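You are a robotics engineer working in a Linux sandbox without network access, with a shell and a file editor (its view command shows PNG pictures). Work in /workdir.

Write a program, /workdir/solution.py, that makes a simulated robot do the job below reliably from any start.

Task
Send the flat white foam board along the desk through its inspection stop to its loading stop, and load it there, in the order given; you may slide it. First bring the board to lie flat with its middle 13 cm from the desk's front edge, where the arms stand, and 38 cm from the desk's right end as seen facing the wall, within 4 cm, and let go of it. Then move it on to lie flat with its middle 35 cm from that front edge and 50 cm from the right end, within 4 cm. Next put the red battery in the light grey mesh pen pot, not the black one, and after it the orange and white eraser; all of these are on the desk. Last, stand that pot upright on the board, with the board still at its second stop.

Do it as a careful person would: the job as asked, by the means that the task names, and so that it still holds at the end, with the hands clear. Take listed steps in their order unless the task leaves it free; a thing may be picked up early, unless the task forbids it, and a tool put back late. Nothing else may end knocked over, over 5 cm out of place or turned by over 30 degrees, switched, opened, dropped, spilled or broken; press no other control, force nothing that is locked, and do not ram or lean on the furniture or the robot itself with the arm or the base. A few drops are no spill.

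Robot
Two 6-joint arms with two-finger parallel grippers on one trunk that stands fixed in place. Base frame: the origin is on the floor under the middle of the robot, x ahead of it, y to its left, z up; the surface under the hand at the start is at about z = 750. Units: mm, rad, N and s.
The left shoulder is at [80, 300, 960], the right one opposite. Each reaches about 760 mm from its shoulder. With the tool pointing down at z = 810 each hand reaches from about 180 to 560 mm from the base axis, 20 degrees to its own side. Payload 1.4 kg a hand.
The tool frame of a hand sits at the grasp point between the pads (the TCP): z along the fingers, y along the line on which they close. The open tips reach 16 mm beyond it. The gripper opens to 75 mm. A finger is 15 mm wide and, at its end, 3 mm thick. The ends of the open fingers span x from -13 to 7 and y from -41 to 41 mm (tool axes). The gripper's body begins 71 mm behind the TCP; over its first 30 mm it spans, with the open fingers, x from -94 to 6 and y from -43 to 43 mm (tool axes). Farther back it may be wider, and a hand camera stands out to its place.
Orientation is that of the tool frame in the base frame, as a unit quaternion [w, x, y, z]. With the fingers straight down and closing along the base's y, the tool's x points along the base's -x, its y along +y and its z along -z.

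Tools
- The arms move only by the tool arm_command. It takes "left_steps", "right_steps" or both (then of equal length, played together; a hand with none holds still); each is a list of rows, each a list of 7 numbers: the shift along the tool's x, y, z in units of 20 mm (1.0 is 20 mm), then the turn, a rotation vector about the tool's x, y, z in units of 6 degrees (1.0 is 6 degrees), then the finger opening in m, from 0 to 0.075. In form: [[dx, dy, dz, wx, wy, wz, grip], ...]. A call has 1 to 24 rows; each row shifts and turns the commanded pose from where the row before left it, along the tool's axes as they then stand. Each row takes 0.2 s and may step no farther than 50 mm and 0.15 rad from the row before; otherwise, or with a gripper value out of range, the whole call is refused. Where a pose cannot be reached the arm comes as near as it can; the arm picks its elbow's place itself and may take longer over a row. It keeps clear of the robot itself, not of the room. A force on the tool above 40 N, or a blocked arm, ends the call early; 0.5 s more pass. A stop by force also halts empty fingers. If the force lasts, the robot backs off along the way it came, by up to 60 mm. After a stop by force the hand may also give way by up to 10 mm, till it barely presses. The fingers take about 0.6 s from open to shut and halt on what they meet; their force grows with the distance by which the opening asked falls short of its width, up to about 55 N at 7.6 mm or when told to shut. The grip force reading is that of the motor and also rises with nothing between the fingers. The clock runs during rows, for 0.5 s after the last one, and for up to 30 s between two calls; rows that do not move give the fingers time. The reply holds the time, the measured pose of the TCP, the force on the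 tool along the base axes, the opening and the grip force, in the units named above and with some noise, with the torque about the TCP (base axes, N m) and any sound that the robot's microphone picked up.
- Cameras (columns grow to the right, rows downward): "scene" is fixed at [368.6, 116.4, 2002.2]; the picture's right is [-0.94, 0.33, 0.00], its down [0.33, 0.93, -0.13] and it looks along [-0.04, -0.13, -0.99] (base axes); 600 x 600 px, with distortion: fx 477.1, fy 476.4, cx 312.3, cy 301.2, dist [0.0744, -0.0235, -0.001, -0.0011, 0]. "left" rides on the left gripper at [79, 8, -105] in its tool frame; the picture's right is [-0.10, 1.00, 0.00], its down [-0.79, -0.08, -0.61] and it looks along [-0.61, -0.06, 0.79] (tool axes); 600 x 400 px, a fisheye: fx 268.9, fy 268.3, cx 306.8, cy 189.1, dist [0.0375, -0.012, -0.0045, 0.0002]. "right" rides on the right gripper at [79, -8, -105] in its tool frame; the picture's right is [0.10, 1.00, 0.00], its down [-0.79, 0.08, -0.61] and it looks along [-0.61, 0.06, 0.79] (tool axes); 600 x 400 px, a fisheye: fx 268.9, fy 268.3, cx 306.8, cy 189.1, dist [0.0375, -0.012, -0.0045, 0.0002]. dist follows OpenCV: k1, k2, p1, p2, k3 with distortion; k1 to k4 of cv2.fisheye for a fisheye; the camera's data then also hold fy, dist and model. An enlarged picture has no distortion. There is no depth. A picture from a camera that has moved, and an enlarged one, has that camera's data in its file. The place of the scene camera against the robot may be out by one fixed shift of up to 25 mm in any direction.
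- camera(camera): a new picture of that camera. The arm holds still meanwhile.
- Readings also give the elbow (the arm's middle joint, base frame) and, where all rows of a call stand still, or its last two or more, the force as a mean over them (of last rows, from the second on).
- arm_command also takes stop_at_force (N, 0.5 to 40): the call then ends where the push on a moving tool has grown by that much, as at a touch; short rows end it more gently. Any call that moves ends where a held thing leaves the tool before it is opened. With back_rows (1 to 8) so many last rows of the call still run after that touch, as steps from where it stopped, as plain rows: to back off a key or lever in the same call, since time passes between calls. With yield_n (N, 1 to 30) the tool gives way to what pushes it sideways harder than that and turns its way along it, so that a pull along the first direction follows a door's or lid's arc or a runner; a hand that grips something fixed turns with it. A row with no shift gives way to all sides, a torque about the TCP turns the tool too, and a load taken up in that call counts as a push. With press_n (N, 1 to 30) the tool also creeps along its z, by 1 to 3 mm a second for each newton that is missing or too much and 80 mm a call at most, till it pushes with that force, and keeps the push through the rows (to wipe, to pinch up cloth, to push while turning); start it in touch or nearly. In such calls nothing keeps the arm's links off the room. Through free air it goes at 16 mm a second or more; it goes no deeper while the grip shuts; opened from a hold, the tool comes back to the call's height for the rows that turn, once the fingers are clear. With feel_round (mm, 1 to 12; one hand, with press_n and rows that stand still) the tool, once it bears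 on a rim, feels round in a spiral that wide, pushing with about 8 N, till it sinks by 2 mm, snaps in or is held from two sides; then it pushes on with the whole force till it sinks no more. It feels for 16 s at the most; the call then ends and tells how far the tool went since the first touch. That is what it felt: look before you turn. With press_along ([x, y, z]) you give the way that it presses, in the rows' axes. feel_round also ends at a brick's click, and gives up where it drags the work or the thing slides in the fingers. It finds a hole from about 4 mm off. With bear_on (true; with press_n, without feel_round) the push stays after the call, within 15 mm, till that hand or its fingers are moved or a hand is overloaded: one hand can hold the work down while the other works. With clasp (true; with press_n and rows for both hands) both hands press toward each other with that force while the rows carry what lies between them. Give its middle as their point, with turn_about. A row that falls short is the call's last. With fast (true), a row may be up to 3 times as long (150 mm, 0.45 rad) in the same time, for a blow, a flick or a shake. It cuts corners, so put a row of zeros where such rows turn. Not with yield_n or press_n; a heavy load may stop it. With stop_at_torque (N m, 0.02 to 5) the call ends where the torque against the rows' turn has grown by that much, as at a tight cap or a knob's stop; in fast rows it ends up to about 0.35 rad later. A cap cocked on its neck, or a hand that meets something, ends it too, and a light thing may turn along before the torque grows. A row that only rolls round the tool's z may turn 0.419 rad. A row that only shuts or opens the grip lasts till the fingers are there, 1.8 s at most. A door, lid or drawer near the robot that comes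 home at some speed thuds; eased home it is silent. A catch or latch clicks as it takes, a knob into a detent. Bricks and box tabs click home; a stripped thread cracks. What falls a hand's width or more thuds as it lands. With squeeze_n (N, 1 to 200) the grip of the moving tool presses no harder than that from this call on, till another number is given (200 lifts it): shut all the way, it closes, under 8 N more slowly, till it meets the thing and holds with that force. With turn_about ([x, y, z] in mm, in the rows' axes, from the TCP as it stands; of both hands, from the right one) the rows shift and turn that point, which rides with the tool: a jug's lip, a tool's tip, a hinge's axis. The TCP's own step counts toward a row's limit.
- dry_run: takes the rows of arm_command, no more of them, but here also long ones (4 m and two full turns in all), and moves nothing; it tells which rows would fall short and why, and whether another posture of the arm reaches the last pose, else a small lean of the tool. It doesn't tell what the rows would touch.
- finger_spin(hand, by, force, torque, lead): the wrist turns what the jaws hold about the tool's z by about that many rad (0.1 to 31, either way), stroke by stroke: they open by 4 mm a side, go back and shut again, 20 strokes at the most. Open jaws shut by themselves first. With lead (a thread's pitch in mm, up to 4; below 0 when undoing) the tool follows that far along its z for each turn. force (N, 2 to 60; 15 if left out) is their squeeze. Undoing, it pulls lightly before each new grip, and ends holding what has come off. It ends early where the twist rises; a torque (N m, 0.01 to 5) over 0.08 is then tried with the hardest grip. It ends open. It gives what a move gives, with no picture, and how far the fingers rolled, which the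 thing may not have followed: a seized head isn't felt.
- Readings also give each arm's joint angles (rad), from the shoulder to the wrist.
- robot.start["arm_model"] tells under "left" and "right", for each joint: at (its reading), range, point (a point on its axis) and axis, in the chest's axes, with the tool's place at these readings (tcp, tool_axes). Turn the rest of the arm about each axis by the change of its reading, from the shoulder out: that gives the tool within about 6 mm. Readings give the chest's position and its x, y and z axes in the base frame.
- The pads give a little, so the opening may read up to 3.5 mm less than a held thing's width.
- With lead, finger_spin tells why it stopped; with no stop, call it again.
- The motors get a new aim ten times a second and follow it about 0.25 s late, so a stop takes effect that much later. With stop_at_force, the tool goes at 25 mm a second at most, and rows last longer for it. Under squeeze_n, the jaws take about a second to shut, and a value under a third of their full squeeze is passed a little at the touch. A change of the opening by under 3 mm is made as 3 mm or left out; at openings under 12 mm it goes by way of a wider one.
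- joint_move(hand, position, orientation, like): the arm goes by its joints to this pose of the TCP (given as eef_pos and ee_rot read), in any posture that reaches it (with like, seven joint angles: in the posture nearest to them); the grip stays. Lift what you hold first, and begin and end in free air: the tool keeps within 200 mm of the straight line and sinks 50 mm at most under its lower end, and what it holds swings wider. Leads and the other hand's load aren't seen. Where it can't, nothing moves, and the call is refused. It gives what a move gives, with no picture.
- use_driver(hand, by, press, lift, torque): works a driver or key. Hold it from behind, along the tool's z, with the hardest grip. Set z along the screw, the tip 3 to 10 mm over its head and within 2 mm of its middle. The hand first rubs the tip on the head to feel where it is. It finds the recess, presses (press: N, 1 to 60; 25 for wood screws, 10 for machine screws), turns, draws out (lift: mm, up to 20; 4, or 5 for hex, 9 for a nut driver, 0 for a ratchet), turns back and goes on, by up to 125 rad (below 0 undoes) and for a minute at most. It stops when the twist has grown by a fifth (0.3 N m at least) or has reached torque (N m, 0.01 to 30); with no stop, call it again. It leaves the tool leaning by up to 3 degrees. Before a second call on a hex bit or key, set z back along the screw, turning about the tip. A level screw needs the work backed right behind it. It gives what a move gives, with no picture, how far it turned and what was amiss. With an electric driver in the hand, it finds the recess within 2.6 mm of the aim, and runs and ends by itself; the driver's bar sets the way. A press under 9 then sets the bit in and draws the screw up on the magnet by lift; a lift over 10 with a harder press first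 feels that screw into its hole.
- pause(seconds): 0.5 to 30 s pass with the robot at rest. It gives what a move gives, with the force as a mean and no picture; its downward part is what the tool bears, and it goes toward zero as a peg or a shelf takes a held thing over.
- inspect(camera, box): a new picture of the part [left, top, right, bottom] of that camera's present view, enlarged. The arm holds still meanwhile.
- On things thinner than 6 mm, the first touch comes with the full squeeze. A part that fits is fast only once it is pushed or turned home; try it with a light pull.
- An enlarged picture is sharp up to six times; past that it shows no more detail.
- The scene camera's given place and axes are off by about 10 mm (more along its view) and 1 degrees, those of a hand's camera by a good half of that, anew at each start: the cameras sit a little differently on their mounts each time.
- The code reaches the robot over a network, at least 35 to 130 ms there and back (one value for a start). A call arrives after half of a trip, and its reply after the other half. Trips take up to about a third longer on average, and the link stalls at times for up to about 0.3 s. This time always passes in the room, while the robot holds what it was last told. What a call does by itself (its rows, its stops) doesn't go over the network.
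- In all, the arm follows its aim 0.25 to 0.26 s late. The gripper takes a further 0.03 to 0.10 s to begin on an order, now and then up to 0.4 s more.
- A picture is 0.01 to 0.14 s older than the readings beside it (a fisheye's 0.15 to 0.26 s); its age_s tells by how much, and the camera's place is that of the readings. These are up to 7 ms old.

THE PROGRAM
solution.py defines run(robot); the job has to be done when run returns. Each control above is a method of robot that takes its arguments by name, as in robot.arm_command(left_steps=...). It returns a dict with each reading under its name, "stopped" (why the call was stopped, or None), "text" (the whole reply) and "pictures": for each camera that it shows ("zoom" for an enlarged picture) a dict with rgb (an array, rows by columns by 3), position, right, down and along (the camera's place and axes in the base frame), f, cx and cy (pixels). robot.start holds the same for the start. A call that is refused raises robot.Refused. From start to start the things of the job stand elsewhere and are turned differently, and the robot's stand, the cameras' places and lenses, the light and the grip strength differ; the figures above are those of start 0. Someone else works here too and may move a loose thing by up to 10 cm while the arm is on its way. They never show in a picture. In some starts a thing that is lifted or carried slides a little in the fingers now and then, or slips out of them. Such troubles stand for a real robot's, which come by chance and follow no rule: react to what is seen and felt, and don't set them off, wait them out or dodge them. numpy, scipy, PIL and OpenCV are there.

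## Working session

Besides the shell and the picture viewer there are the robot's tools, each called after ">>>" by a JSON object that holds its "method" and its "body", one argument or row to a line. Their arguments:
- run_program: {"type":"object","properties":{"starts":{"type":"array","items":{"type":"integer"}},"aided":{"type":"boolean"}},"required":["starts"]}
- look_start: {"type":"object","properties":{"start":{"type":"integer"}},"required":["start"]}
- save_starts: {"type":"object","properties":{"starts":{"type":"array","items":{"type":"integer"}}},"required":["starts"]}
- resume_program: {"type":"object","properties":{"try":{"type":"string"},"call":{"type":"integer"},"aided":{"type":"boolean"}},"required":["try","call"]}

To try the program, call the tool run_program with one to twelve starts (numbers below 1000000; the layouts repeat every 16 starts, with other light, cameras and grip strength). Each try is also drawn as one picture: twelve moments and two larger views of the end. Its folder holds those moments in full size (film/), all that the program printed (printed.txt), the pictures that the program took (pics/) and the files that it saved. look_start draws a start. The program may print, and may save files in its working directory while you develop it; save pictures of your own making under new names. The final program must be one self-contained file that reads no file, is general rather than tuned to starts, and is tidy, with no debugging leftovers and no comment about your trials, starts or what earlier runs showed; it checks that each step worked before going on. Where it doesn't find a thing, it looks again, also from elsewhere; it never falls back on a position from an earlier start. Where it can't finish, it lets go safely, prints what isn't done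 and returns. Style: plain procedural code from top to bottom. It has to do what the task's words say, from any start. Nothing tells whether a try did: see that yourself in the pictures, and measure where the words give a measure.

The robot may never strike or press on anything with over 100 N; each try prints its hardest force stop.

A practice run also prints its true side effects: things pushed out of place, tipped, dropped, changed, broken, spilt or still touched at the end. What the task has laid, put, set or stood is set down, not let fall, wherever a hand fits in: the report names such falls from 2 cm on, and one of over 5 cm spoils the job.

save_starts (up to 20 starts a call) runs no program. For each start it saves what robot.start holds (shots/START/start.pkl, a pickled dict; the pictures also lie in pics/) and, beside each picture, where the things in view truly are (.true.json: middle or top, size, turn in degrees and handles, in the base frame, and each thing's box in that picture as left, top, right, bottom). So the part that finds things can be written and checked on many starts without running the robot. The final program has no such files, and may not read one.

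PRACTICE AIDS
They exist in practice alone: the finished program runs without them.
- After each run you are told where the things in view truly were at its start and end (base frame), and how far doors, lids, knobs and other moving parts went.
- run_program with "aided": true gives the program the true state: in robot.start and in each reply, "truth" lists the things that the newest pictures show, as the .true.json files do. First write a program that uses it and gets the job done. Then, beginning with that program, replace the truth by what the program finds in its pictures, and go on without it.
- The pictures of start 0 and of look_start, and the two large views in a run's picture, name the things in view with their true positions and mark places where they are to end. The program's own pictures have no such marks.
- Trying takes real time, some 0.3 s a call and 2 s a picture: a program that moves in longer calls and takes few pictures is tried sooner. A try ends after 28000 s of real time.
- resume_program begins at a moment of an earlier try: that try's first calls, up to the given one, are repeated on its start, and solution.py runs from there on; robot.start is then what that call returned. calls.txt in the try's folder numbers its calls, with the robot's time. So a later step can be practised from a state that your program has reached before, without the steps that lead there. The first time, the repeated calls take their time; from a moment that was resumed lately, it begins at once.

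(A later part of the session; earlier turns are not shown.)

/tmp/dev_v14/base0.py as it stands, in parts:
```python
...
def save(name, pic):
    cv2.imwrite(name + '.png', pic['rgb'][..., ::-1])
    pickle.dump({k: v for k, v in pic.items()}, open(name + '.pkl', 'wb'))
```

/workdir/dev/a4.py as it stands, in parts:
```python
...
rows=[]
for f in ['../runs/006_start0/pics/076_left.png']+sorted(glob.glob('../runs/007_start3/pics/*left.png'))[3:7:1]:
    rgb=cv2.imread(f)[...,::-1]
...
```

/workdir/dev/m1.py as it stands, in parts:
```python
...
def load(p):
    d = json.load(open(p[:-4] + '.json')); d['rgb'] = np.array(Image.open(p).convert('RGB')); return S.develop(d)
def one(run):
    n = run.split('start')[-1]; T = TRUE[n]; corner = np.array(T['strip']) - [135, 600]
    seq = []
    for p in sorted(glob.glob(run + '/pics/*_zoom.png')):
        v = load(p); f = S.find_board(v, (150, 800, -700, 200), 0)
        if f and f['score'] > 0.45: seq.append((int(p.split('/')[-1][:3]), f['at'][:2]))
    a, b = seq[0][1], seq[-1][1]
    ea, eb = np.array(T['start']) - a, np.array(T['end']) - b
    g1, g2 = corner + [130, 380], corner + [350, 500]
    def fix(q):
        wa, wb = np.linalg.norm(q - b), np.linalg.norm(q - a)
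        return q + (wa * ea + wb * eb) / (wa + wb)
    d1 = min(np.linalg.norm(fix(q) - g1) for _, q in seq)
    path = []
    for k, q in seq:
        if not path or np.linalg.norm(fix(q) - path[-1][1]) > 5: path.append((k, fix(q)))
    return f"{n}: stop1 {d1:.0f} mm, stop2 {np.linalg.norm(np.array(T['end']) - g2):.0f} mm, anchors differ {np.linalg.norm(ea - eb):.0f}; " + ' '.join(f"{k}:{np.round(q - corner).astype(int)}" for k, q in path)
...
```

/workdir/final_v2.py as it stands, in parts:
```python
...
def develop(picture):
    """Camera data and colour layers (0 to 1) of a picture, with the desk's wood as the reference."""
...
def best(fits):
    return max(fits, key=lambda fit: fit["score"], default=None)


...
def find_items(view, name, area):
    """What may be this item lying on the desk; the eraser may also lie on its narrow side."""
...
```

>>> {"method": "run_program", "body": {
  "starts": [142,143,144,193,148,164,146,147,149,150,151,152],
  "aided": false
}}

```text
start 142: the program ran to its end; ended at 251 s after 128 calls; force stops 0; side effects: none; picture: runs/028_start142/film.png
truly, at the start (base frame, mm): foam lid middle [371.0, -469.0, 764.0], turned -68.0 degrees; desk front strip top [415.0, -25.0, 750.0], turned -90.0 degrees; wide desk top top [720.0, -70.0, 750.0], turned -90.0 degrees; aa battery middle [498.0, 192.0, 757.0], turned -20.0 degrees; pen pot top [514.0, 103.0, 754.0], turned -35.0 degrees; eraser middle [387.0, 69.0, 756.0], turned -42.0 degrees; pen pot middle [514.0, 103.0, 799.0], turned -35.0 degrees; water bowl middle [710.0, 240.0, 812.0], turned -90.0 degrees; sponge middle [650.0, -480.0, 766.0]; upholstery brush middle [717.0, -455.0, 770.0], turned -90.0 degrees; white dry wipe middle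 [690.0, 564.0, 752.0], its own corners [[585.0, 639.0, 751.0], [587.0, 639.0, 752.0], [786.0, 649.0, 751.0], [782.0, 650.0, 751.0]], 52% lying open
truly, at the end (base frame, mm): foam lid middle [636.0, -131.0, 764.0], turned -68.0 degrees; desk front strip top [415.0, -25.0, 750.0], turned -90.0 degrees; wide desk top top [720.0, -70.0, 750.0], turned -90.0 degrees; aa battery middle [652.0, -127.0, 789.0], turned -60.0 degrees; pen pot top [639.0, -128.0, 782.0], turned -60.0 degrees; eraser middle [633.0, -125.0, 798.0], turned 70.0 degrees; pen pot middle [639.0, -128.0, 827.0], turned -60.0 degrees
truly, parts that move: peg leg turns from 0 (shut) to 11 (open) degrees: -0 at the start, -0 to -0 on the way, -0 at the end; peg leg turns from 0 (shut) to 11 (open) degrees: -0 at the start, -0 to -0 on the way, -0 at the end; peg leg turns from 0 (shut) to 11 (open) degrees: -0 at the start, -0 to -0 on the way, -0 at the end; peg leg turns from 0 (shut) to 11 (open) degrees: -0 at the start, -0 to -0 on the way, -0 at the end; peg leg turns from 0 (shut) to 11 (open) degrees: -0 at the start, -0 to -0 on the way, -0 at the end
All done.

start 143: the program ran to its end; ended at 262 s after 136 calls; force stops 0; side effects: none; picture: runs/028_start143/film.png
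truly, at the start (base frame, mm): foam lid middle [445.0, -416.0, 764.0], turned -93.0 degrees; desk front strip top [365.0, -25.0, 750.0], turned -90.0 degrees; wide desk top top [670.0, -70.0, 750.0], turned -90.0 degrees; aa battery middle [465.0, 175.0, 757.0], turned 113.0 degrees; pen pot top [396.0, 32.0, 754.0], turned -26.0 degrees; eraser middle [265.0, 273.0, 756.0], turned -176.0 degrees; pen pot middle [396.0, 32.0, 799.0], turned -26.0 degrees; water bowl middle [660.0, 240.0, 812.0], turned -90.0 degrees; sponge middle [600.0, -480.0, 766.0]; upholstery brush middle [667.0, -455.0, 770.0], turned -90.0 degrees; white dry wipe middle [640.0, 564.0, 752.0], its own corners [[535.0, 639.0, 751.0], [537.0, 639.0, 752.0], [736.0, 649.0, 751.0], [732.0, 650.0, 751.0]], 52% lying open
truly, at the end (base frame, mm): foam lid middle [577.0, -132.0, 764.0], turned -92.0 degrees; desk front strip top [365.0, -25.0, 750.0], turned -90.0 degrees; wide desk top top [670.0, -70.0, 750.0], turned -90.0 degrees; aa battery middle [602.0, -126.0, 789.0], turned 95.0 degrees; pen pot top [584.0, -129.0, 782.0], turned -67.0 degrees; eraser middle [576.0, -129.0, 788.0], turned 88.0 degrees; pen pot middle [584.0, -129.0, 827.0], turned -67.0 degrees
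truly, parts that move: peg leg turns from 0 (shut) to 11 (open) degrees: -0 at the start, -0 to -0 on the way, -0 at the end; peg leg turns from 0 (shut) to 11 (open) degrees: -0 at the start, -0 to -0 on the way, -0 at the end; peg leg turns from 0 (shut) to 11 (open) degrees: -0 at the start, -0 to -0 on the way, -0 at the end; peg leg turns from 0 (shut) to 11 (open) degrees: -0 at the start, -0 to -0 on the way, -0 at the end; peg leg turns from 0 (shut) to 11 (open) degrees: -0 at the start, -0 to -0 on the way, -0 at the end
All done.

start 144: the program ran to its end; ended at 245 s after 132 calls; force stops 0; side effects: none; picture: runs/028_start144/film.png
truly, at the start (base frame, mm): foam lid middle [368.0, -383.0, 764.0], turned -20.0 degrees; desk front strip top [365.0, -25.0, 750.0], turned -90.0 degrees; wide desk top top [670.0, -70.0, 750.0], turned -90.0 degrees; aa battery middle [422.0, 242.0, 757.0], turned 75.0 degrees; pen pot top [374.0, 30.0, 754.0], turned -116.0 degrees; eraser middle [298.0, 252.0, 756.0], turned -163.0 degrees; pen pot middle [374.0, 30.0, 799.0], turned -116.0 degrees; water bowl middle [660.0, 240.0, 812.0], turned -90.0 degrees; sponge middle [600.0, -480.0, 766.0]; upholstery brush middle [667.0, -455.0, 770.0], turned -90.0 degrees; white dry wipe middle [640.0, 564.0, 752.0], its own corners [[535.0, 639.0, 751.0], [537.0, 639.0, 752.0], [736.0, 649.0, 751.0], [732.0, 650.0, 751.0]], 52% lying open
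truly, at the end (base frame, mm): foam lid middle [580.0, -127.0, 764.0], turned -19.0 degrees; desk front strip top [365.0, -25.0, 750.0], turned -90.0 degrees; aa battery middle [602.0, -123.0, 789.0], turned 103.0 degrees; pen pot top [593.0, -125.0, 782.0], turned -151.0 degrees; eraser middle [581.0, -128.0, 793.0], turned 102.0 degrees; pen pot middle [593.0, -125.0, 827.0], turned -151.0 degrees
truly, parts that move: peg leg turns from 0 (shut) to 11 (open) degrees: -0 at the start, -0 to -0 on the way, -0 at the end; peg leg turns from 0 (shut) to 11 (open) degrees: -0 at the start, -0 to -0 on the way, -0 at the end; peg leg turns from 0 (shut) to 11 (open) degrees: -0 at the start, -0 to -0 on the way, -0 at the end; peg leg turns from 0 (shut) to 11 (open) degrees: -0 at the start, -0 to -0 on the way, -0 at the end; peg leg turns from 0 (shut) to 11 (open) degrees: -0 at the start, -0 to -0 on the way, -0 at the end
All done.

start 193: the program ran to its end; ended at 233 s after 125 calls; force stops 0; side effects: none; picture: runs/028_start193/film.png
truly, at the start (base frame, mm): foam lid middle [391.0, -486.0, 764.0], turned -112.0 degrees; desk front strip top [415.0, -25.0, 750.0], turned -90.0 degrees; wide desk top top [720.0, -70.0, 750.0], turned -90.0 degrees; aa battery middle [391.0, 154.0, 757.0], turned 6.0 degrees; pen pot top [370.0, 55.0, 754.0], turned 47.0 degrees; eraser middle [292.0, 175.0, 756.0], turned 80.0 degrees; pen pot middle [370.0, 55.0, 799.0], turned 47.0 degrees; water bowl middle [710.0, 240.0, 812.0], turned -90.0 degrees; white dry wipe middle [690.0, 564.0, 752.0], its own corners [[585.0, 639.0, 751.0], [587.0, 639.0, 752.0], [786.0, 649.0, 751.0], [782.0, 650.0, 751.0]], 52% lying open; sponge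 middle [650.0, -480.0, 766.0]
truly, at the end (base frame, mm): foam lid middle [632.0, -133.0, 764.0], turned -111.0 degrees; desk front strip top [415.0, -25.0, 750.0], turned -90.0 degrees; wide desk top top [720.0, -70.0, 750.0], turned -90.0 degrees; aa battery middle [663.0, -141.0, 789.0], turned -102.0 degrees; pen pot top [644.0, -137.0, 782.0], turned 3.0 degrees; eraser middle [646.0, -134.0, 788.0], turned -102.0 degrees; pen pot middle [644.0, -137.0, 827.0], turned 3.0 degrees
truly, parts that move: peg leg turns from 0 (shut) to 11 (open) degrees: -0 at the start, -0 to -0 on the way, -0 at the end; peg leg turns from 0 (shut) to 11 (open) degrees: -0 at the start, -0 to -0 on the way, -0 at the end; peg leg turns from 0 (shut) to 11 (open) degrees: -0 at the start, -0 to -0 on the way, -0 at the end
All done.

start 148: the program ran to its end; ended at 258 s after 137 calls; force stops 0; side effects: none; picture: runs/028_start148/film.png
truly, at the start (base frame, mm): foam lid middle [434.0, -406.0, 764.0], turned 6.0 degrees; desk front strip top [415.0, 25.0, 750.0], turned -90.0 degrees; wide desk top top [720.0, -20.0, 750.0], turned -90.0 degrees; aa battery middle [324.0, 275.0, 757.0], turned 76.0 degrees; pen pot top [487.0, 164.0, 754.0], turned -125.0 degrees; eraser middle [550.0, 292.0, 756.0], turned 75.0 degrees; pen pot middle [487.0, 164.0, 799.0], turned -125.0 degrees; sponge middle [650.0, -430.0, 766.0]; water bowl middle [710.0, 290.0, 812.0], turned -90.0 degrees; upholstery brush middle [717.0, -405.0, 770.0], turned -90.0 degrees; paper scrap middle [751.0, -410.0, 753.0], turned 110.0 degrees; paper scrap middle [775.0, -350.0, 753.0], turned -90.0 degrees; paper scrap middle [775.0, -440.0, 753.0], turned 10.0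 degrees; paper scrap middle [810.0, -385.0, 754.0], turned -40.0 degrees; white dry wipe middle [690.0, 614.0, 752.0], its own corners [[585.0, 689.0, 751.0], [587.0, 689.0, 752.0], [786.0, 699.0, 751.0], [782.0, 700.0, 751.0]], 52% lying open
truly, at the end (base frame, mm): foam lid middle [634.0, -86.0, 764.0], turned 6.0 degrees; desk front strip top [415.0, 25.0, 750.0], turned -90.0 degrees; wide desk top top [720.0, -20.0, 750.0], turned -90.0 degrees; aa battery middle [674.0, -93.0, 807.0], turned -115.0 degrees; pen pot top [658.0, -80.0, 782.0], turned -146.0 degrees; eraser middle [640.0, -78.0, 813.0], turned -98.0 degrees; pen pot middle [658.0, -80.0, 827.0], turned -146.0 degrees
truly, parts that move: peg leg turns from 0 (shut) to 11 (open) degrees: -0 at the start, -0 to -0 on the way, -0 at the end; peg leg turns from 0 (shut) to 11 (open) degrees: -0 at the start, -0 to -0 on the way, -0 at the end; peg leg turns from 0 (shut) to 11 (open) degrees: -0 at the start, -0 to -0 on the way, -0 at the end; peg leg turns from 0 (shut) to 11 (open) degrees: -0 at the start, -0 to -0 on the way, -0 at the end; peg leg turns from 0 (shut) to 11 (open) degrees: -0 at the start, -0 to -0 on the way, -0 at the end
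All done.

start 164: the program ran to its end; ended at 263 s after 139 calls; force stops 0; side effects: none; picture: runs/028_start164/film.png
truly, at the start (base frame, mm): foam lid middle [434.0, -406.0, 764.0], turned 6.0 degrees; desk front strip top [415.0, 25.0, 750.0], turned -90.0 degrees; wide desk top top [720.0, -20.0, 750.0], turned -90.0 degrees; aa battery middle [324.0, 275.0, 757.0], turned 76.0 degrees; pen pot top [487.0, 164.0, 754.0], turned -125.0 degrees; eraser middle [550.0, 292.0, 756.0], turned 75.0 degrees; pen pot middle [487.0, 164.0, 799.0], turned -125.0 degrees; sponge middle [650.0, -430.0, 766.0]; water bowl middle [710.0, 290.0, 812.0], turned -90.0 degrees; upholstery brush middle [717.0, -405.0, 770.0], turned -90.0 degrees; paper scrap middle [775.0, -350.0, 753.0], turned -90.0 degrees; paper scrap middle [775.0, -440.0, 753.0], turned 10.0 degrees; paper scrap middle [810.0, -385.0, 754.0], turned -40.0 degrees; white dry wipe middle [690.0, 614.0, 752.0], its own corners [[585.0, 689.0, 751.0], [587.0, 689.0, 752.0], [786.0, 699.0, 751.0], [782.0, 700.0, 751.0]], 52% lying open
truly, at the end (base frame, mm): foam lid middle [638.0, -84.0, 764.0], turned 6.0 degrees; desk front strip top [415.0, 25.0, 750.0], turned -90.0 degrees; wide desk top top [720.0, -20.0, 750.0], turned -90.0 degrees; aa battery middle [658.0, -86.0, 807.0], turned -118.0 degrees; pen pot top [643.0, -82.0, 782.0], turned -148.0 degrees; eraser middle [636.0, -86.0, 788.0], turned -60.0 degrees; pen pot middle [643.0, -82.0, 827.0], turned -148.0 degrees
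truly, parts that move: peg leg turns from 0 (shut) to 11 (open) degrees: -0 at the start, -0 to -0 on the way, -0 at the end; peg leg turns from 0 (shut) to 11 (open) degrees: -0 at the start, -0 to -0 on the way, -0 at the end; peg leg turns from 0 (shut) to 11 (open) degrees: -0 at the start, -0 to -0 on the way, -0 at the end; peg leg turns from 0 (shut) to 11 (open) degrees: -0 at the start, -0 to -0 on the way, -0 at the end; peg leg turns from 0 (shut) to 11 (open) degrees: -0 at the start, -0 to -0 on the way, -0 at the end
All done.

start 146: the program ran to its end; ended at 256 s after 139 calls; force stops 0; side effects: none; picture: runs/028_start146/film.png
truly, at the start (base frame, mm): foam lid middle [513.0, -171.0, 764.0], turned 98.0 degrees; desk front strip top [415.0, 75.0, 750.0], turned -90.0 degrees; wide desk top top [720.0, 30.0, 750.0], turned -90.0 degrees; aa battery middle [494.0, 345.0, 757.0], turned -142.0 degrees; pen pot top [406.0, 160.0, 754.0], turned 6.0 degrees; eraser middle [403.0, 419.0, 756.0], turned -33.0 degrees; pen pot middle [406.0, 160.0, 799.0], turned 6.0 degrees; sponge middle [650.0, -380.0, 766.0]; water bowl middle [710.0, 340.0, 812.0], turned -90.0 degrees; upholstery brush middle [717.0, -355.0, 770.0], turned -90.0 degrees
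truly, at the end (base frame, mm): foam lid middle [632.0, -27.0, 764.0], turned 98.0 degrees; desk front strip top [415.0, 75.0, 750.0], turned -90.0 degrees; wide desk top top [720.0, 30.0, 750.0], turned -90.0 degrees; aa battery middle [622.0, -31.0, 789.0], turned 108.0 degrees; pen pot top [638.0, -24.0, 782.0], turned -35.0 degrees; eraser middle [644.0, -24.0, 788.0], turned -78.0 degrees; pen pot middle [638.0, -24.0, 827.0], turned -35.0 degrees
truly, parts that move: peg leg turns from 0 (shut) to 11 (open) degrees: -0 at the start, -0 to -0 on the way, -0 at the end; peg leg turns from 0 (shut) to 11 (open) degrees: -0 at the start, -0 to -0 on the way, -0 at the end; peg leg turns from 0 (shut) to 11 (open) degrees: -0 at the start, -0 to -0 on the way, -0 at the end; peg leg turns from 0 (shut) to 11 (open) degrees: -0 at the start, -0 to -0 on the way, -0 at the end
All done.

start 147: the program ran to its end; ended at 237 s after 131 calls; force stops 0; side effects: none; picture: runs/028_start147/film.png
truly, at the start (base frame, mm): foam lid middle [505.0, -252.0, 764.0], turned -167.0 degrees; desk front strip top [415.0, 25.0, 750.0], turned -90.0 degrees; wide desk top top [720.0, -20.0, 750.0], turned -90.0 degrees; aa battery middle [331.0, 401.0, 757.0], turned 30.0 degrees; pen pot top [417.0, 151.0, 754.0], turned 51.0 degrees; eraser middle [340.0, 250.0, 756.0], turned -168.0 degrees; pen pot middle [417.0, 151.0, 799.0], turned 51.0 degrees; sponge middle [650.0, -430.0, 766.0]; water bowl middle [710.0, 290.0, 812.0], turned -90.0 degrees; upholstery brush middle [717.0, -405.0, 770.0], turned -90.0 degrees; paper scrap middle [751.0, -410.0, 753.0], turned 110.0 degrees; paper scrap middle [775.0, -350.0, 753.0], turned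 -90.0 degrees; paper scrap middle [775.0, -440.0, 753.0], turned 10.0 degrees; white dry wipe middle [690.0, 614.0, 752.0], its own corners [[585.0, 689.0, 751.0], [587.0, 689.0, 752.0], [786.0, 699.0, 751.0], [782.0, 700.0, 751.0]], 52% lying open
truly, at the end (base frame, mm): foam lid middle [631.0, -76.0, 764.0], turned -167.0 degrees; desk front strip top [415.0, 25.0, 750.0], turned -90.0 degrees; wide desk top top [720.0, -20.0, 750.0], turned -90.0 degrees; aa battery middle [663.0, -72.0, 789.0], turned -78.0 degrees; pen pot top [648.0, -74.0, 782.0], turned -1.0 degrees; eraser middle [644.0, -75.0, 788.0], turned 104.0 degrees; pen pot middle [648.0, -74.0, 827.0], turned -1.0 degrees
truly, parts that move: peg leg turns from 0 (shut) to 11 (open) degrees: -0 at the start, -0 to -0 on the way, -0 at the end; peg leg turns from 0 (shut) to 11 (open) degrees: -0 at the start, -0 to -0 on the way, -0 at the end; peg leg turns from 0 (shut) to 11 (open) degrees: -0 at the start, -0 to -0 on the way, -0 at the end; peg leg turns from 0 (shut) to 11 (open) degrees: -0 at the start, -0 to -0 on the way, -0 at the end
All done.

start 149: the program ran to its end; ended at 257 s after 146 calls; force stops 0; side effects: none; picture: runs/028_start149/film.png
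truly, at the start (base frame, mm): foam lid middle [361.0, -302.0, 764.0], turned -177.0 degrees; desk front strip top [415.0, 25.0, 750.0], turned -90.0 degrees; wide desk top top [720.0, -20.0, 750.0], turned -90.0 degrees; aa battery middle [388.0, 353.0, 757.0], turned 60.0 degrees; pen pot top [491.0, 188.0, 754.0], turned -33.0 degrees; eraser middle [368.0, 152.0, 756.0], turned 178.0 degrees; pen pot middle [491.0, 188.0, 799.0], turned -33.0 degrees; sponge middle [650.0, -430.0, 766.0]; water bowl middle [710.0, 290.0, 812.0], turned -90.0 degrees; upholstery brush middle [717.0, -405.0, 770.0], turned -90.0 degrees; white dry wipe middle [690.0, 614.0, 752.0], its own corners [[585.0, 689.0, 751.0], [587.0, 689.0, 752.0], [786.0, 699.0, 751.0], [782.0, 700.0, 751.0]], 52% lying open
truly, at the end (base frame, mm): foam lid middle [634.0, -79.0, 764.0], turned -176.0 degrees; desk front strip top [415.0, 25.0, 750.0], turned -90.0 degrees; wide desk top top [720.0, -20.0, 750.0], turned -90.0 degrees; aa battery middle [669.0, -90.0, 807.0], turned 130.0 degrees; pen pot top [647.0, -75.0, 782.0], turned -53.0 degrees; eraser middle [641.0, -80.0, 793.0], turned 120.0 degrees; pen pot middle [647.0, -75.0, 827.0], turned -53.0 degrees
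truly, parts that move: peg leg turns from 0 (shut) to 11 (open) degrees: -0 at the start, -0 to -0 on the way, -0 at the end; peg leg turns from 0 (shut) to 11 (open) degrees: -0 at the start, -0 to -0 on the way, -0 at the end; peg leg turns from 0 (shut) to 11 (open) degrees: -0 at the start, -0 to -0 on the way, -0 at the end; peg leg turns from 0 (shut) to 11 (open) degrees: -0 at the start, -0 to -0 on the way, -0 at the end; peg leg turns from 0 (shut) to 11 (open) degrees: -0 at the start, -0 to -0 on the way, -0 at the end
All done.

start 150: the program ran to its end; ended at 235 s after 132 calls; force stops 0; side effects: none; picture: runs/028_start150/film.png
truly, at the start (base frame, mm): foam lid middle [324.0, -433.0, 764.0], turned 104.0 degrees; desk front strip top [365.0, 25.0, 750.0], turned -90.0 degrees; wide desk top top [670.0, -20.0, 750.0], turned -90.0 degrees; aa battery middle [466.0, 462.0, 757.0], turned 40.0 degrees; pen pot top [331.0, 135.0, 754.0], turned -56.0 degrees; eraser middle [266.0, 268.0, 756.0], turned -30.0 degrees; pen pot middle [331.0, 135.0, 799.0], turned -56.0 degrees; sponge middle [600.0, -430.0, 766.0]; water bowl middle [660.0, 290.0, 812.0], turned -90.0 degrees; upholstery brush middle [667.0, -405.0, 770.0], turned -90.0 degrees; white dry wipe middle [640.0, 614.0, 752.0], its own corners [[535.0, 689.0, 751.0], [537.0, 689.0, 752.0], [736.0, 699.0, 751.0], [732.0, 700.0, 751.0]], 52% lying open
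truly, at the end (base frame, mm): foam lid middle [580.0, -78.0, 764.0], turned 105.0 degrees; desk front strip top [365.0, 25.0, 750.0], turned -90.0 degrees; wide desk top top [670.0, -20.0, 750.0], turned -90.0 degrees; aa battery middle [601.0, -96.0, 807.0], turned 127.0 degrees; pen pot top [593.0, -75.0, 782.0], turned -92.0 degrees; eraser middle [592.0, -74.0, 788.0], turned -173.0 degrees; pen pot middle [593.0, -75.0, 827.0], turned -92.0 degrees
truly, parts that move: peg leg turns from 0 (shut) to 11 (open) degrees: -0 at the start, -0 to -0 on the way, -0 at the end; peg leg turns from 0 (shut) to 11 (open) degrees: -0 at the start, -0 to -0 on the way, -0 at the end; peg leg turns from 0 (shut) to 11 (open) degrees: -0 at the start, -0 to -0 on the way, -0 at the end; peg leg turns from 0 (shut) to 11 (open) degrees: -0 at the start, -0 to -0 on the way, -0 at the end
All done.

start 151: the program ran to its end; ended at 237 s after 121 calls; force stops 0; side effects: none; picture: runs/028_start151/film.png
truly, at the start (base frame, mm): foam lid middle [444.0, -371.0, 764.0], turned -97.0 degrees; desk front strip top [415.0, 75.0, 750.0], turned -90.0 degrees; wide desk top top [720.0, 30.0, 750.0], turned -90.0 degrees; aa battery middle [486.0, 456.0, 757.0], turned 137.0 degrees; pen pot top [509.0, 161.0, 754.0], turned 7.0 degrees; eraser middle [324.0, 262.0, 756.0], turned -173.0 degrees; pen pot middle [509.0, 161.0, 799.0], turned 7.0 degrees; water bowl middle [710.0, 340.0, 812.0], turned -90.0 degrees; sponge middle [650.0, -380.0, 766.0]; upholstery brush middle [717.0, -355.0, 770.0], turned -90.0 degrees
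truly, at the end (base frame, mm): foam lid middle [632.0, -26.0, 764.0], turned -97.0 degrees; desk front strip top [415.0, 75.0, 750.0], turned -90.0 degrees; wide desk top top [720.0, 30.0, 750.0], turned -90.0 degrees; aa battery middle [646.0, -34.0, 807.0], turned 137.0 degrees; pen pot top [644.0, -19.0, 782.0], turned -16.0 degrees; eraser middle [640.0, -15.0, 793.0], turned 177.0 degrees; pen pot middle [644.0, -19.0, 827.0], turned -16.0 degrees
truly, parts that move: peg leg turns from 0 (shut) to 11 (open) degrees: -0 at the start, -0 to -0 on the way, -0 at the end; peg leg turns from 0 (shut) to 11 (open) degrees: -0 at the start, -0 to -0 on the way, -0 at the end; peg leg turns from 0 (shut) to 11 (open) degrees: -0 at the start, -0 to -0 on the way, -0 at the end; peg leg turns from 0 (shut) to 11 (open) degrees: -0 at the start, -0 to -0 on the way, -0 at the end; peg leg turns from 0 (shut) to 11 (open) degrees: -0 at the start, -0 to -0 on the way, -0 at the end
All done.

start 152: the program ran to its end; ended at 273 s after 139 calls; force stops 0; side effects: none; picture: runs/028_start152/film.png
truly, at the start (base frame, mm): foam lid middle [417.0, -363.0, 764.0], turned -164.0 degrees; desk front strip top [415.0, 25.0, 750.0], turned -90.0 degrees; wide desk top top [720.0, -20.0, 750.0], turned -90.0 degrees; aa battery middle [523.0, 445.0, 757.0], turned -78.0 degrees; pen pot top [517.0, 148.0, 754.0], turned -167.0 degrees; eraser middle [395.0, 231.0, 756.0], turned 169.0 degrees; pen pot middle [517.0, 148.0, 799.0], turned -167.0 degrees; sponge middle [650.0, -430.0, 766.0]; water bowl middle [710.0, 290.0, 812.0], turned -90.0 degrees; upholstery brush middle [717.0, -405.0, 770.0], turned -90.0 degrees; paper scrap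 middle [751.0, -410.0, 753.0], turned 110.0 degrees; paper scrap middle [775.0, -350.0, 753.0], turned -90.0 degrees; paper scrap middle [775.0, -440.0, 753.0], turned 10.0 degrees; paper scrap middle [810.0, -385.0, 754.0], turned -40.0 degrees; white dry wipe middle [690.0, 614.0, 752.0], its own corners [[585.0, 689.0, 751.0], [587.0, 689.0, 752.0], [786.0, 699.0, 751.0], [782.0, 700.0, 751.0]], 52% lying open
truly, at the end (base frame, mm): foam lid middle [633.0, -85.0, 764.0], turned -163.0 degrees; desk front strip top [415.0, 25.0, 750.0], turned -90.0 degrees; wide desk top top [720.0, -20.0, 750.0], turned -90.0 degrees; aa battery middle [626.0, -94.0, 789.0], turned 139.0 degrees; pen pot top [635.0, -82.0, 782.0], turned -174.0 degrees; eraser middle [639.0, -78.0, 788.0], turned 133.0 degrees; pen pot middle [635.0, -82.0, 827.0], turned -174.0 degrees
truly, parts that move: peg leg turns from 0 (shut) to 11 (open) degrees: -0 at the start, -0 to -0 on the way, -0 at the end; peg leg turns from 0 (shut) to 11 (open) degrees: -0 at the start, -0 to -0 on the way, -0 at the end; peg leg turns from 0 (shut) to 11 (open) degrees: -0 at the start, -0 to -0 on the way, -0 at the end; peg leg turns from 0 (shut) to 11 (open) degrees: -0 at the start, -0 to -0 on the way, -0 at the end
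All done.
```

```bash
cd /workdir/dev; python - <<'EOF'
import json
T=json.load(open('true_ends.json'))
for n,s,a,b in [(142,(415,-25),(371,-469),(636,-131)),(143,(365,-25),(445,-416),(577,-132)),(144,(365,-25),(368,-383),(580,-127)),(193,(415,-25),(391,-486),(632,-133)),(148,(415,25),(434,-406),(634,-86)),(164,(415,25),(434,-406),(638,-84)),(146,(415,75),(513,-171),(632,-27)),(147,(415,25),(505,-252),(631,-76)),(149,(415,25),(361,-302),(634,-79)),(150,(365,25),(324,-433),(580,-78)),(151,(415,75),(444,-371),(632,-26)),(152,(415,25),(417,-363),(633,-85))]:
    T[str(n)]={"strip":s,"start":a,"end":b}
json.dump(T,open('true_ends.json','w'))
EOF
OMP_NUM_THREADS=1 python m1.py '028*'
echo; echo "picture sequence per try (S scene, z zoom, l/r hand):"
for r in ../runs/027* ../runs/028*; do echo "$(basename $r | cut -c10-) $(ls $r/pics | grep png | grep -v '^000' | sed -E 's/^[0-9]+_//; s/scene.png/S/; s/zoom.png/z/; s/left.png/l/; s/right.png/r/' | tr -d '\n')"; done; cmp ../solution.py ../runs/028_start152/solution.py && echo same
```

```text
142: stop1 16 mm, stop2 8 mm, anchors differ 4; 5:[ 91 156] 32:[130 364] 56:[356 494]
143: stop1 11 mm, stop2 8 mm, anchors differ 7; 5:[215 209] 34:[126 369] 56:[346 493]
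144: stop1 5 mm, stop2 2 mm, anchors differ 5; 5:[138 242] 22:[186 314] 40:[129 375] 63:[350 498] 100:[348 486] 131:[349 498] 132:[348 486] 158:[350 498]
146: stop1 6 mm, stop2 3 mm, anchors differ 3; 5:[233 354] 39:[133 375] 63:[351 498]
147: stop1 8 mm, stop2 1 mm, anchors differ 4; 5:[225 323] 37:[127 372] 61:[350 499]
148: stop1 12 mm, stop2 12 mm, anchors differ 5; 5:[154 169] 36:[123 370] 59:[354 489]
149: stop1 4 mm, stop2 6 mm, anchors differ 3; 5:[ 81 273] 38:[132 376] 61:[353 496]
150: stop1 4 mm, stop2 3 mm, anchors differ 12; 5:[ 94 142] 37:[129 377] 63:[349 497]
151: stop1 21 mm, stop2 2 mm, anchors differ 4; 5:[164 154] 31:[124 360] 54:[351 499]
152: stop1 6 mm, stop2 10 mm, anchors differ 5; 5:[137 212] 32:[134 364] 50:[129 374] 74:[353 490]
164: stop1 10 mm, stop2 12 mm, anchors differ 9; 5:[154 169] 34:[130 370] 58:[357 491]
193: stop1 3 mm, stop2 8 mm, anchors differ 13; 5:[111 139] 33:[132 378] 57:[352 492]

picture sequence per try (S scene, z zoom, l/r hand):
130 SzlrzrrzzrrrrzSzzllllllSzzllzllllllzzrrzzS
131 SzlrzrrzzrrrzSzzllllllSzzllllllzzrrzzS
132 SzlrzrrzzrrrzSzzllllllSzzllllllzzrrzzS
133 SzlrzrrrzzrrrzSzzllllllSzzllllllzzrrzzS
134 SzlrzrrrzzrrrzSzzllllllSzzllllllzzrrrzzS
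135 SzlrzrrzzrrrzSzzllllllSzzllllllzzrrzzS
136 SzlrzrrrzrrzzrrzSzzllllllSzzllzllllllzzrrzzS
137 SzlrzrrzzrrrzSzzllllllSzzllllllzzrrzzS
138 SzlrzrrrzzrrrzSzzllllllSzzllllllzzrrrzzS
139 SzlrzrrrzzrrrzSzzllllllSzzllllllzzrrzzS
140 SzlrzrrrzzrrrzSzzllllllSzzllllllzzllzzS
141 SzlrzrrrzzrrrzSzzlllllllSzzllllllzzllzzS
142 SzlrzrrzzrrrzSzzllllllSzzrrrrrrzzrrzzS
143 SzlrzrrzzrrrzSzzllzllllllSzzllllllzzrrzzS
144 SzlrzrrzrrzzrrrzSzzllllllSzzllllllzzrrrzzS
146 SzlrzrrzzrrrzSzzllllllSzzllllllzzrrzzS
147 SzlrzrrrzzrrrzSzzllllllSzzllllllzzrrzzS
148 SzlrzrrzzrrrzSzzllllllSzzllllllzzrrrrzzS
149 SzlrzrrrzzrrrzSzzllzllllllSzzllllllzzrrzzS
150 SzlrzrrrzzrrrzSzzllllllSzzllllllzzrrzzS
151 SzlrzrrzzrrrzSzzllllllSzzllllllzzrrzzS
152 SzlrzrrzrrzzrrrzSzzllllllSzzllllllzzrrrzzS
164 SzlrzrrzzrrrzSzzllllllSzzllllllzzrrzzS
193 SzlrzrrzzrrrzSzzllllllSzzllllllzzrrzzS
same
```

```bash
cd /workdir/dev; cat > m2.py <<'EOF'
import sys, glob, json, re, numpy as np
from PIL import Image, ImageDraw
sys.path.insert(0, '/workdir')
import final_v2 as S
def load(p):
    d = json.load(open(p[:-4] + '.json')); d['rgb'] = np.array(Image.open(p).convert('RGB')); return S.develop(d)
rows = []
for run, name in (('027_start130','eraser'),('027_start136','eraser'),('028_start143','battery'),('028_start149','battery')):
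    ps = [p for p in sorted(glob.glob(f'../runs/{run}/pics/*.png')) if '/000' not in p]
    seq = ''.join({'scene':'S','zoom':'z','left':'l','right':'r'}[p.split('_')[-1][:-4]] for p in ps)
    k = seq.index('zllzl')
    out = []
    for p in (ps[k], ps[k+3]):
        f = S.best(S.find_items(load(p), name, (200, 650, -50, 650))); out.append(f['at'][:2])
    print(run, name, np.round(out[0]), '->', np.round(out[1]), 'moved', round(np.linalg.norm(out[0]-out[1])), [p[-13:] for p in ps[k:k+4]])
    rows.append([Image.open(p).convert('RGB').resize((300, 200) if 'left' in p else (200, 200)) for p in ps[k:k+4]])
im = Image.new('RGB', (1000, 800))
for j, r in enumerate(rows):
    x = 0
    for t in r: im.paste(t, (x, 200*j)); x += t.width
im.save('/tmp/extra_looks.png')
EOF
OMP_NUM_THREADS=1 python m2.py
```

```text
027_start130 eraser [405. 431.] -> [371. 486.] moved 65 ['/103_zoom.png', '/107_left.png', '/109_left.png', '/113_zoom.png']
027_start136 eraser [390. 247.] -> [335. 269.] moved 59 ['/109_zoom.png', '/112_left.png', '/115_left.png', '/118_zoom.png']
028_start143 battery [441. 186.] -> [493.  98.] moved 102 ['/059_zoom.png', '/064_left.png', '/067_left.png', '/073_zoom.png']
028_start149 battery [386. 336.] -> [448. 341.] moved 62 ['/064_zoom.png', '/068_left.png', '/070_left.png', '/074_zoom.png']
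```

View /tmp/extra_looks.png

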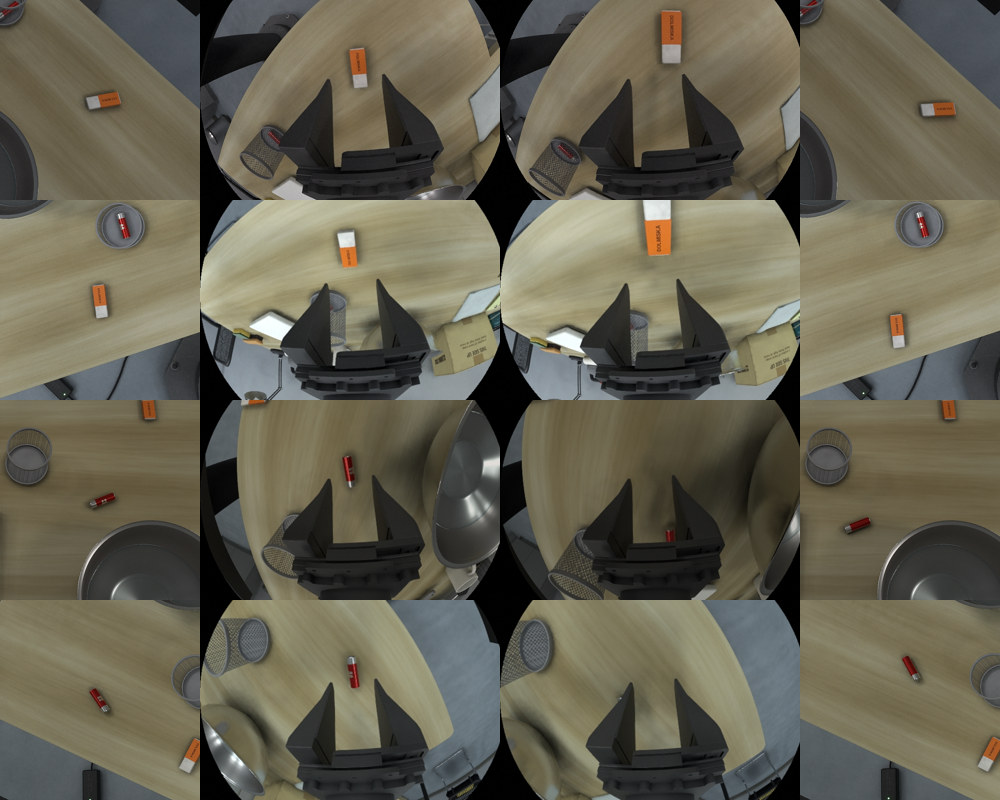

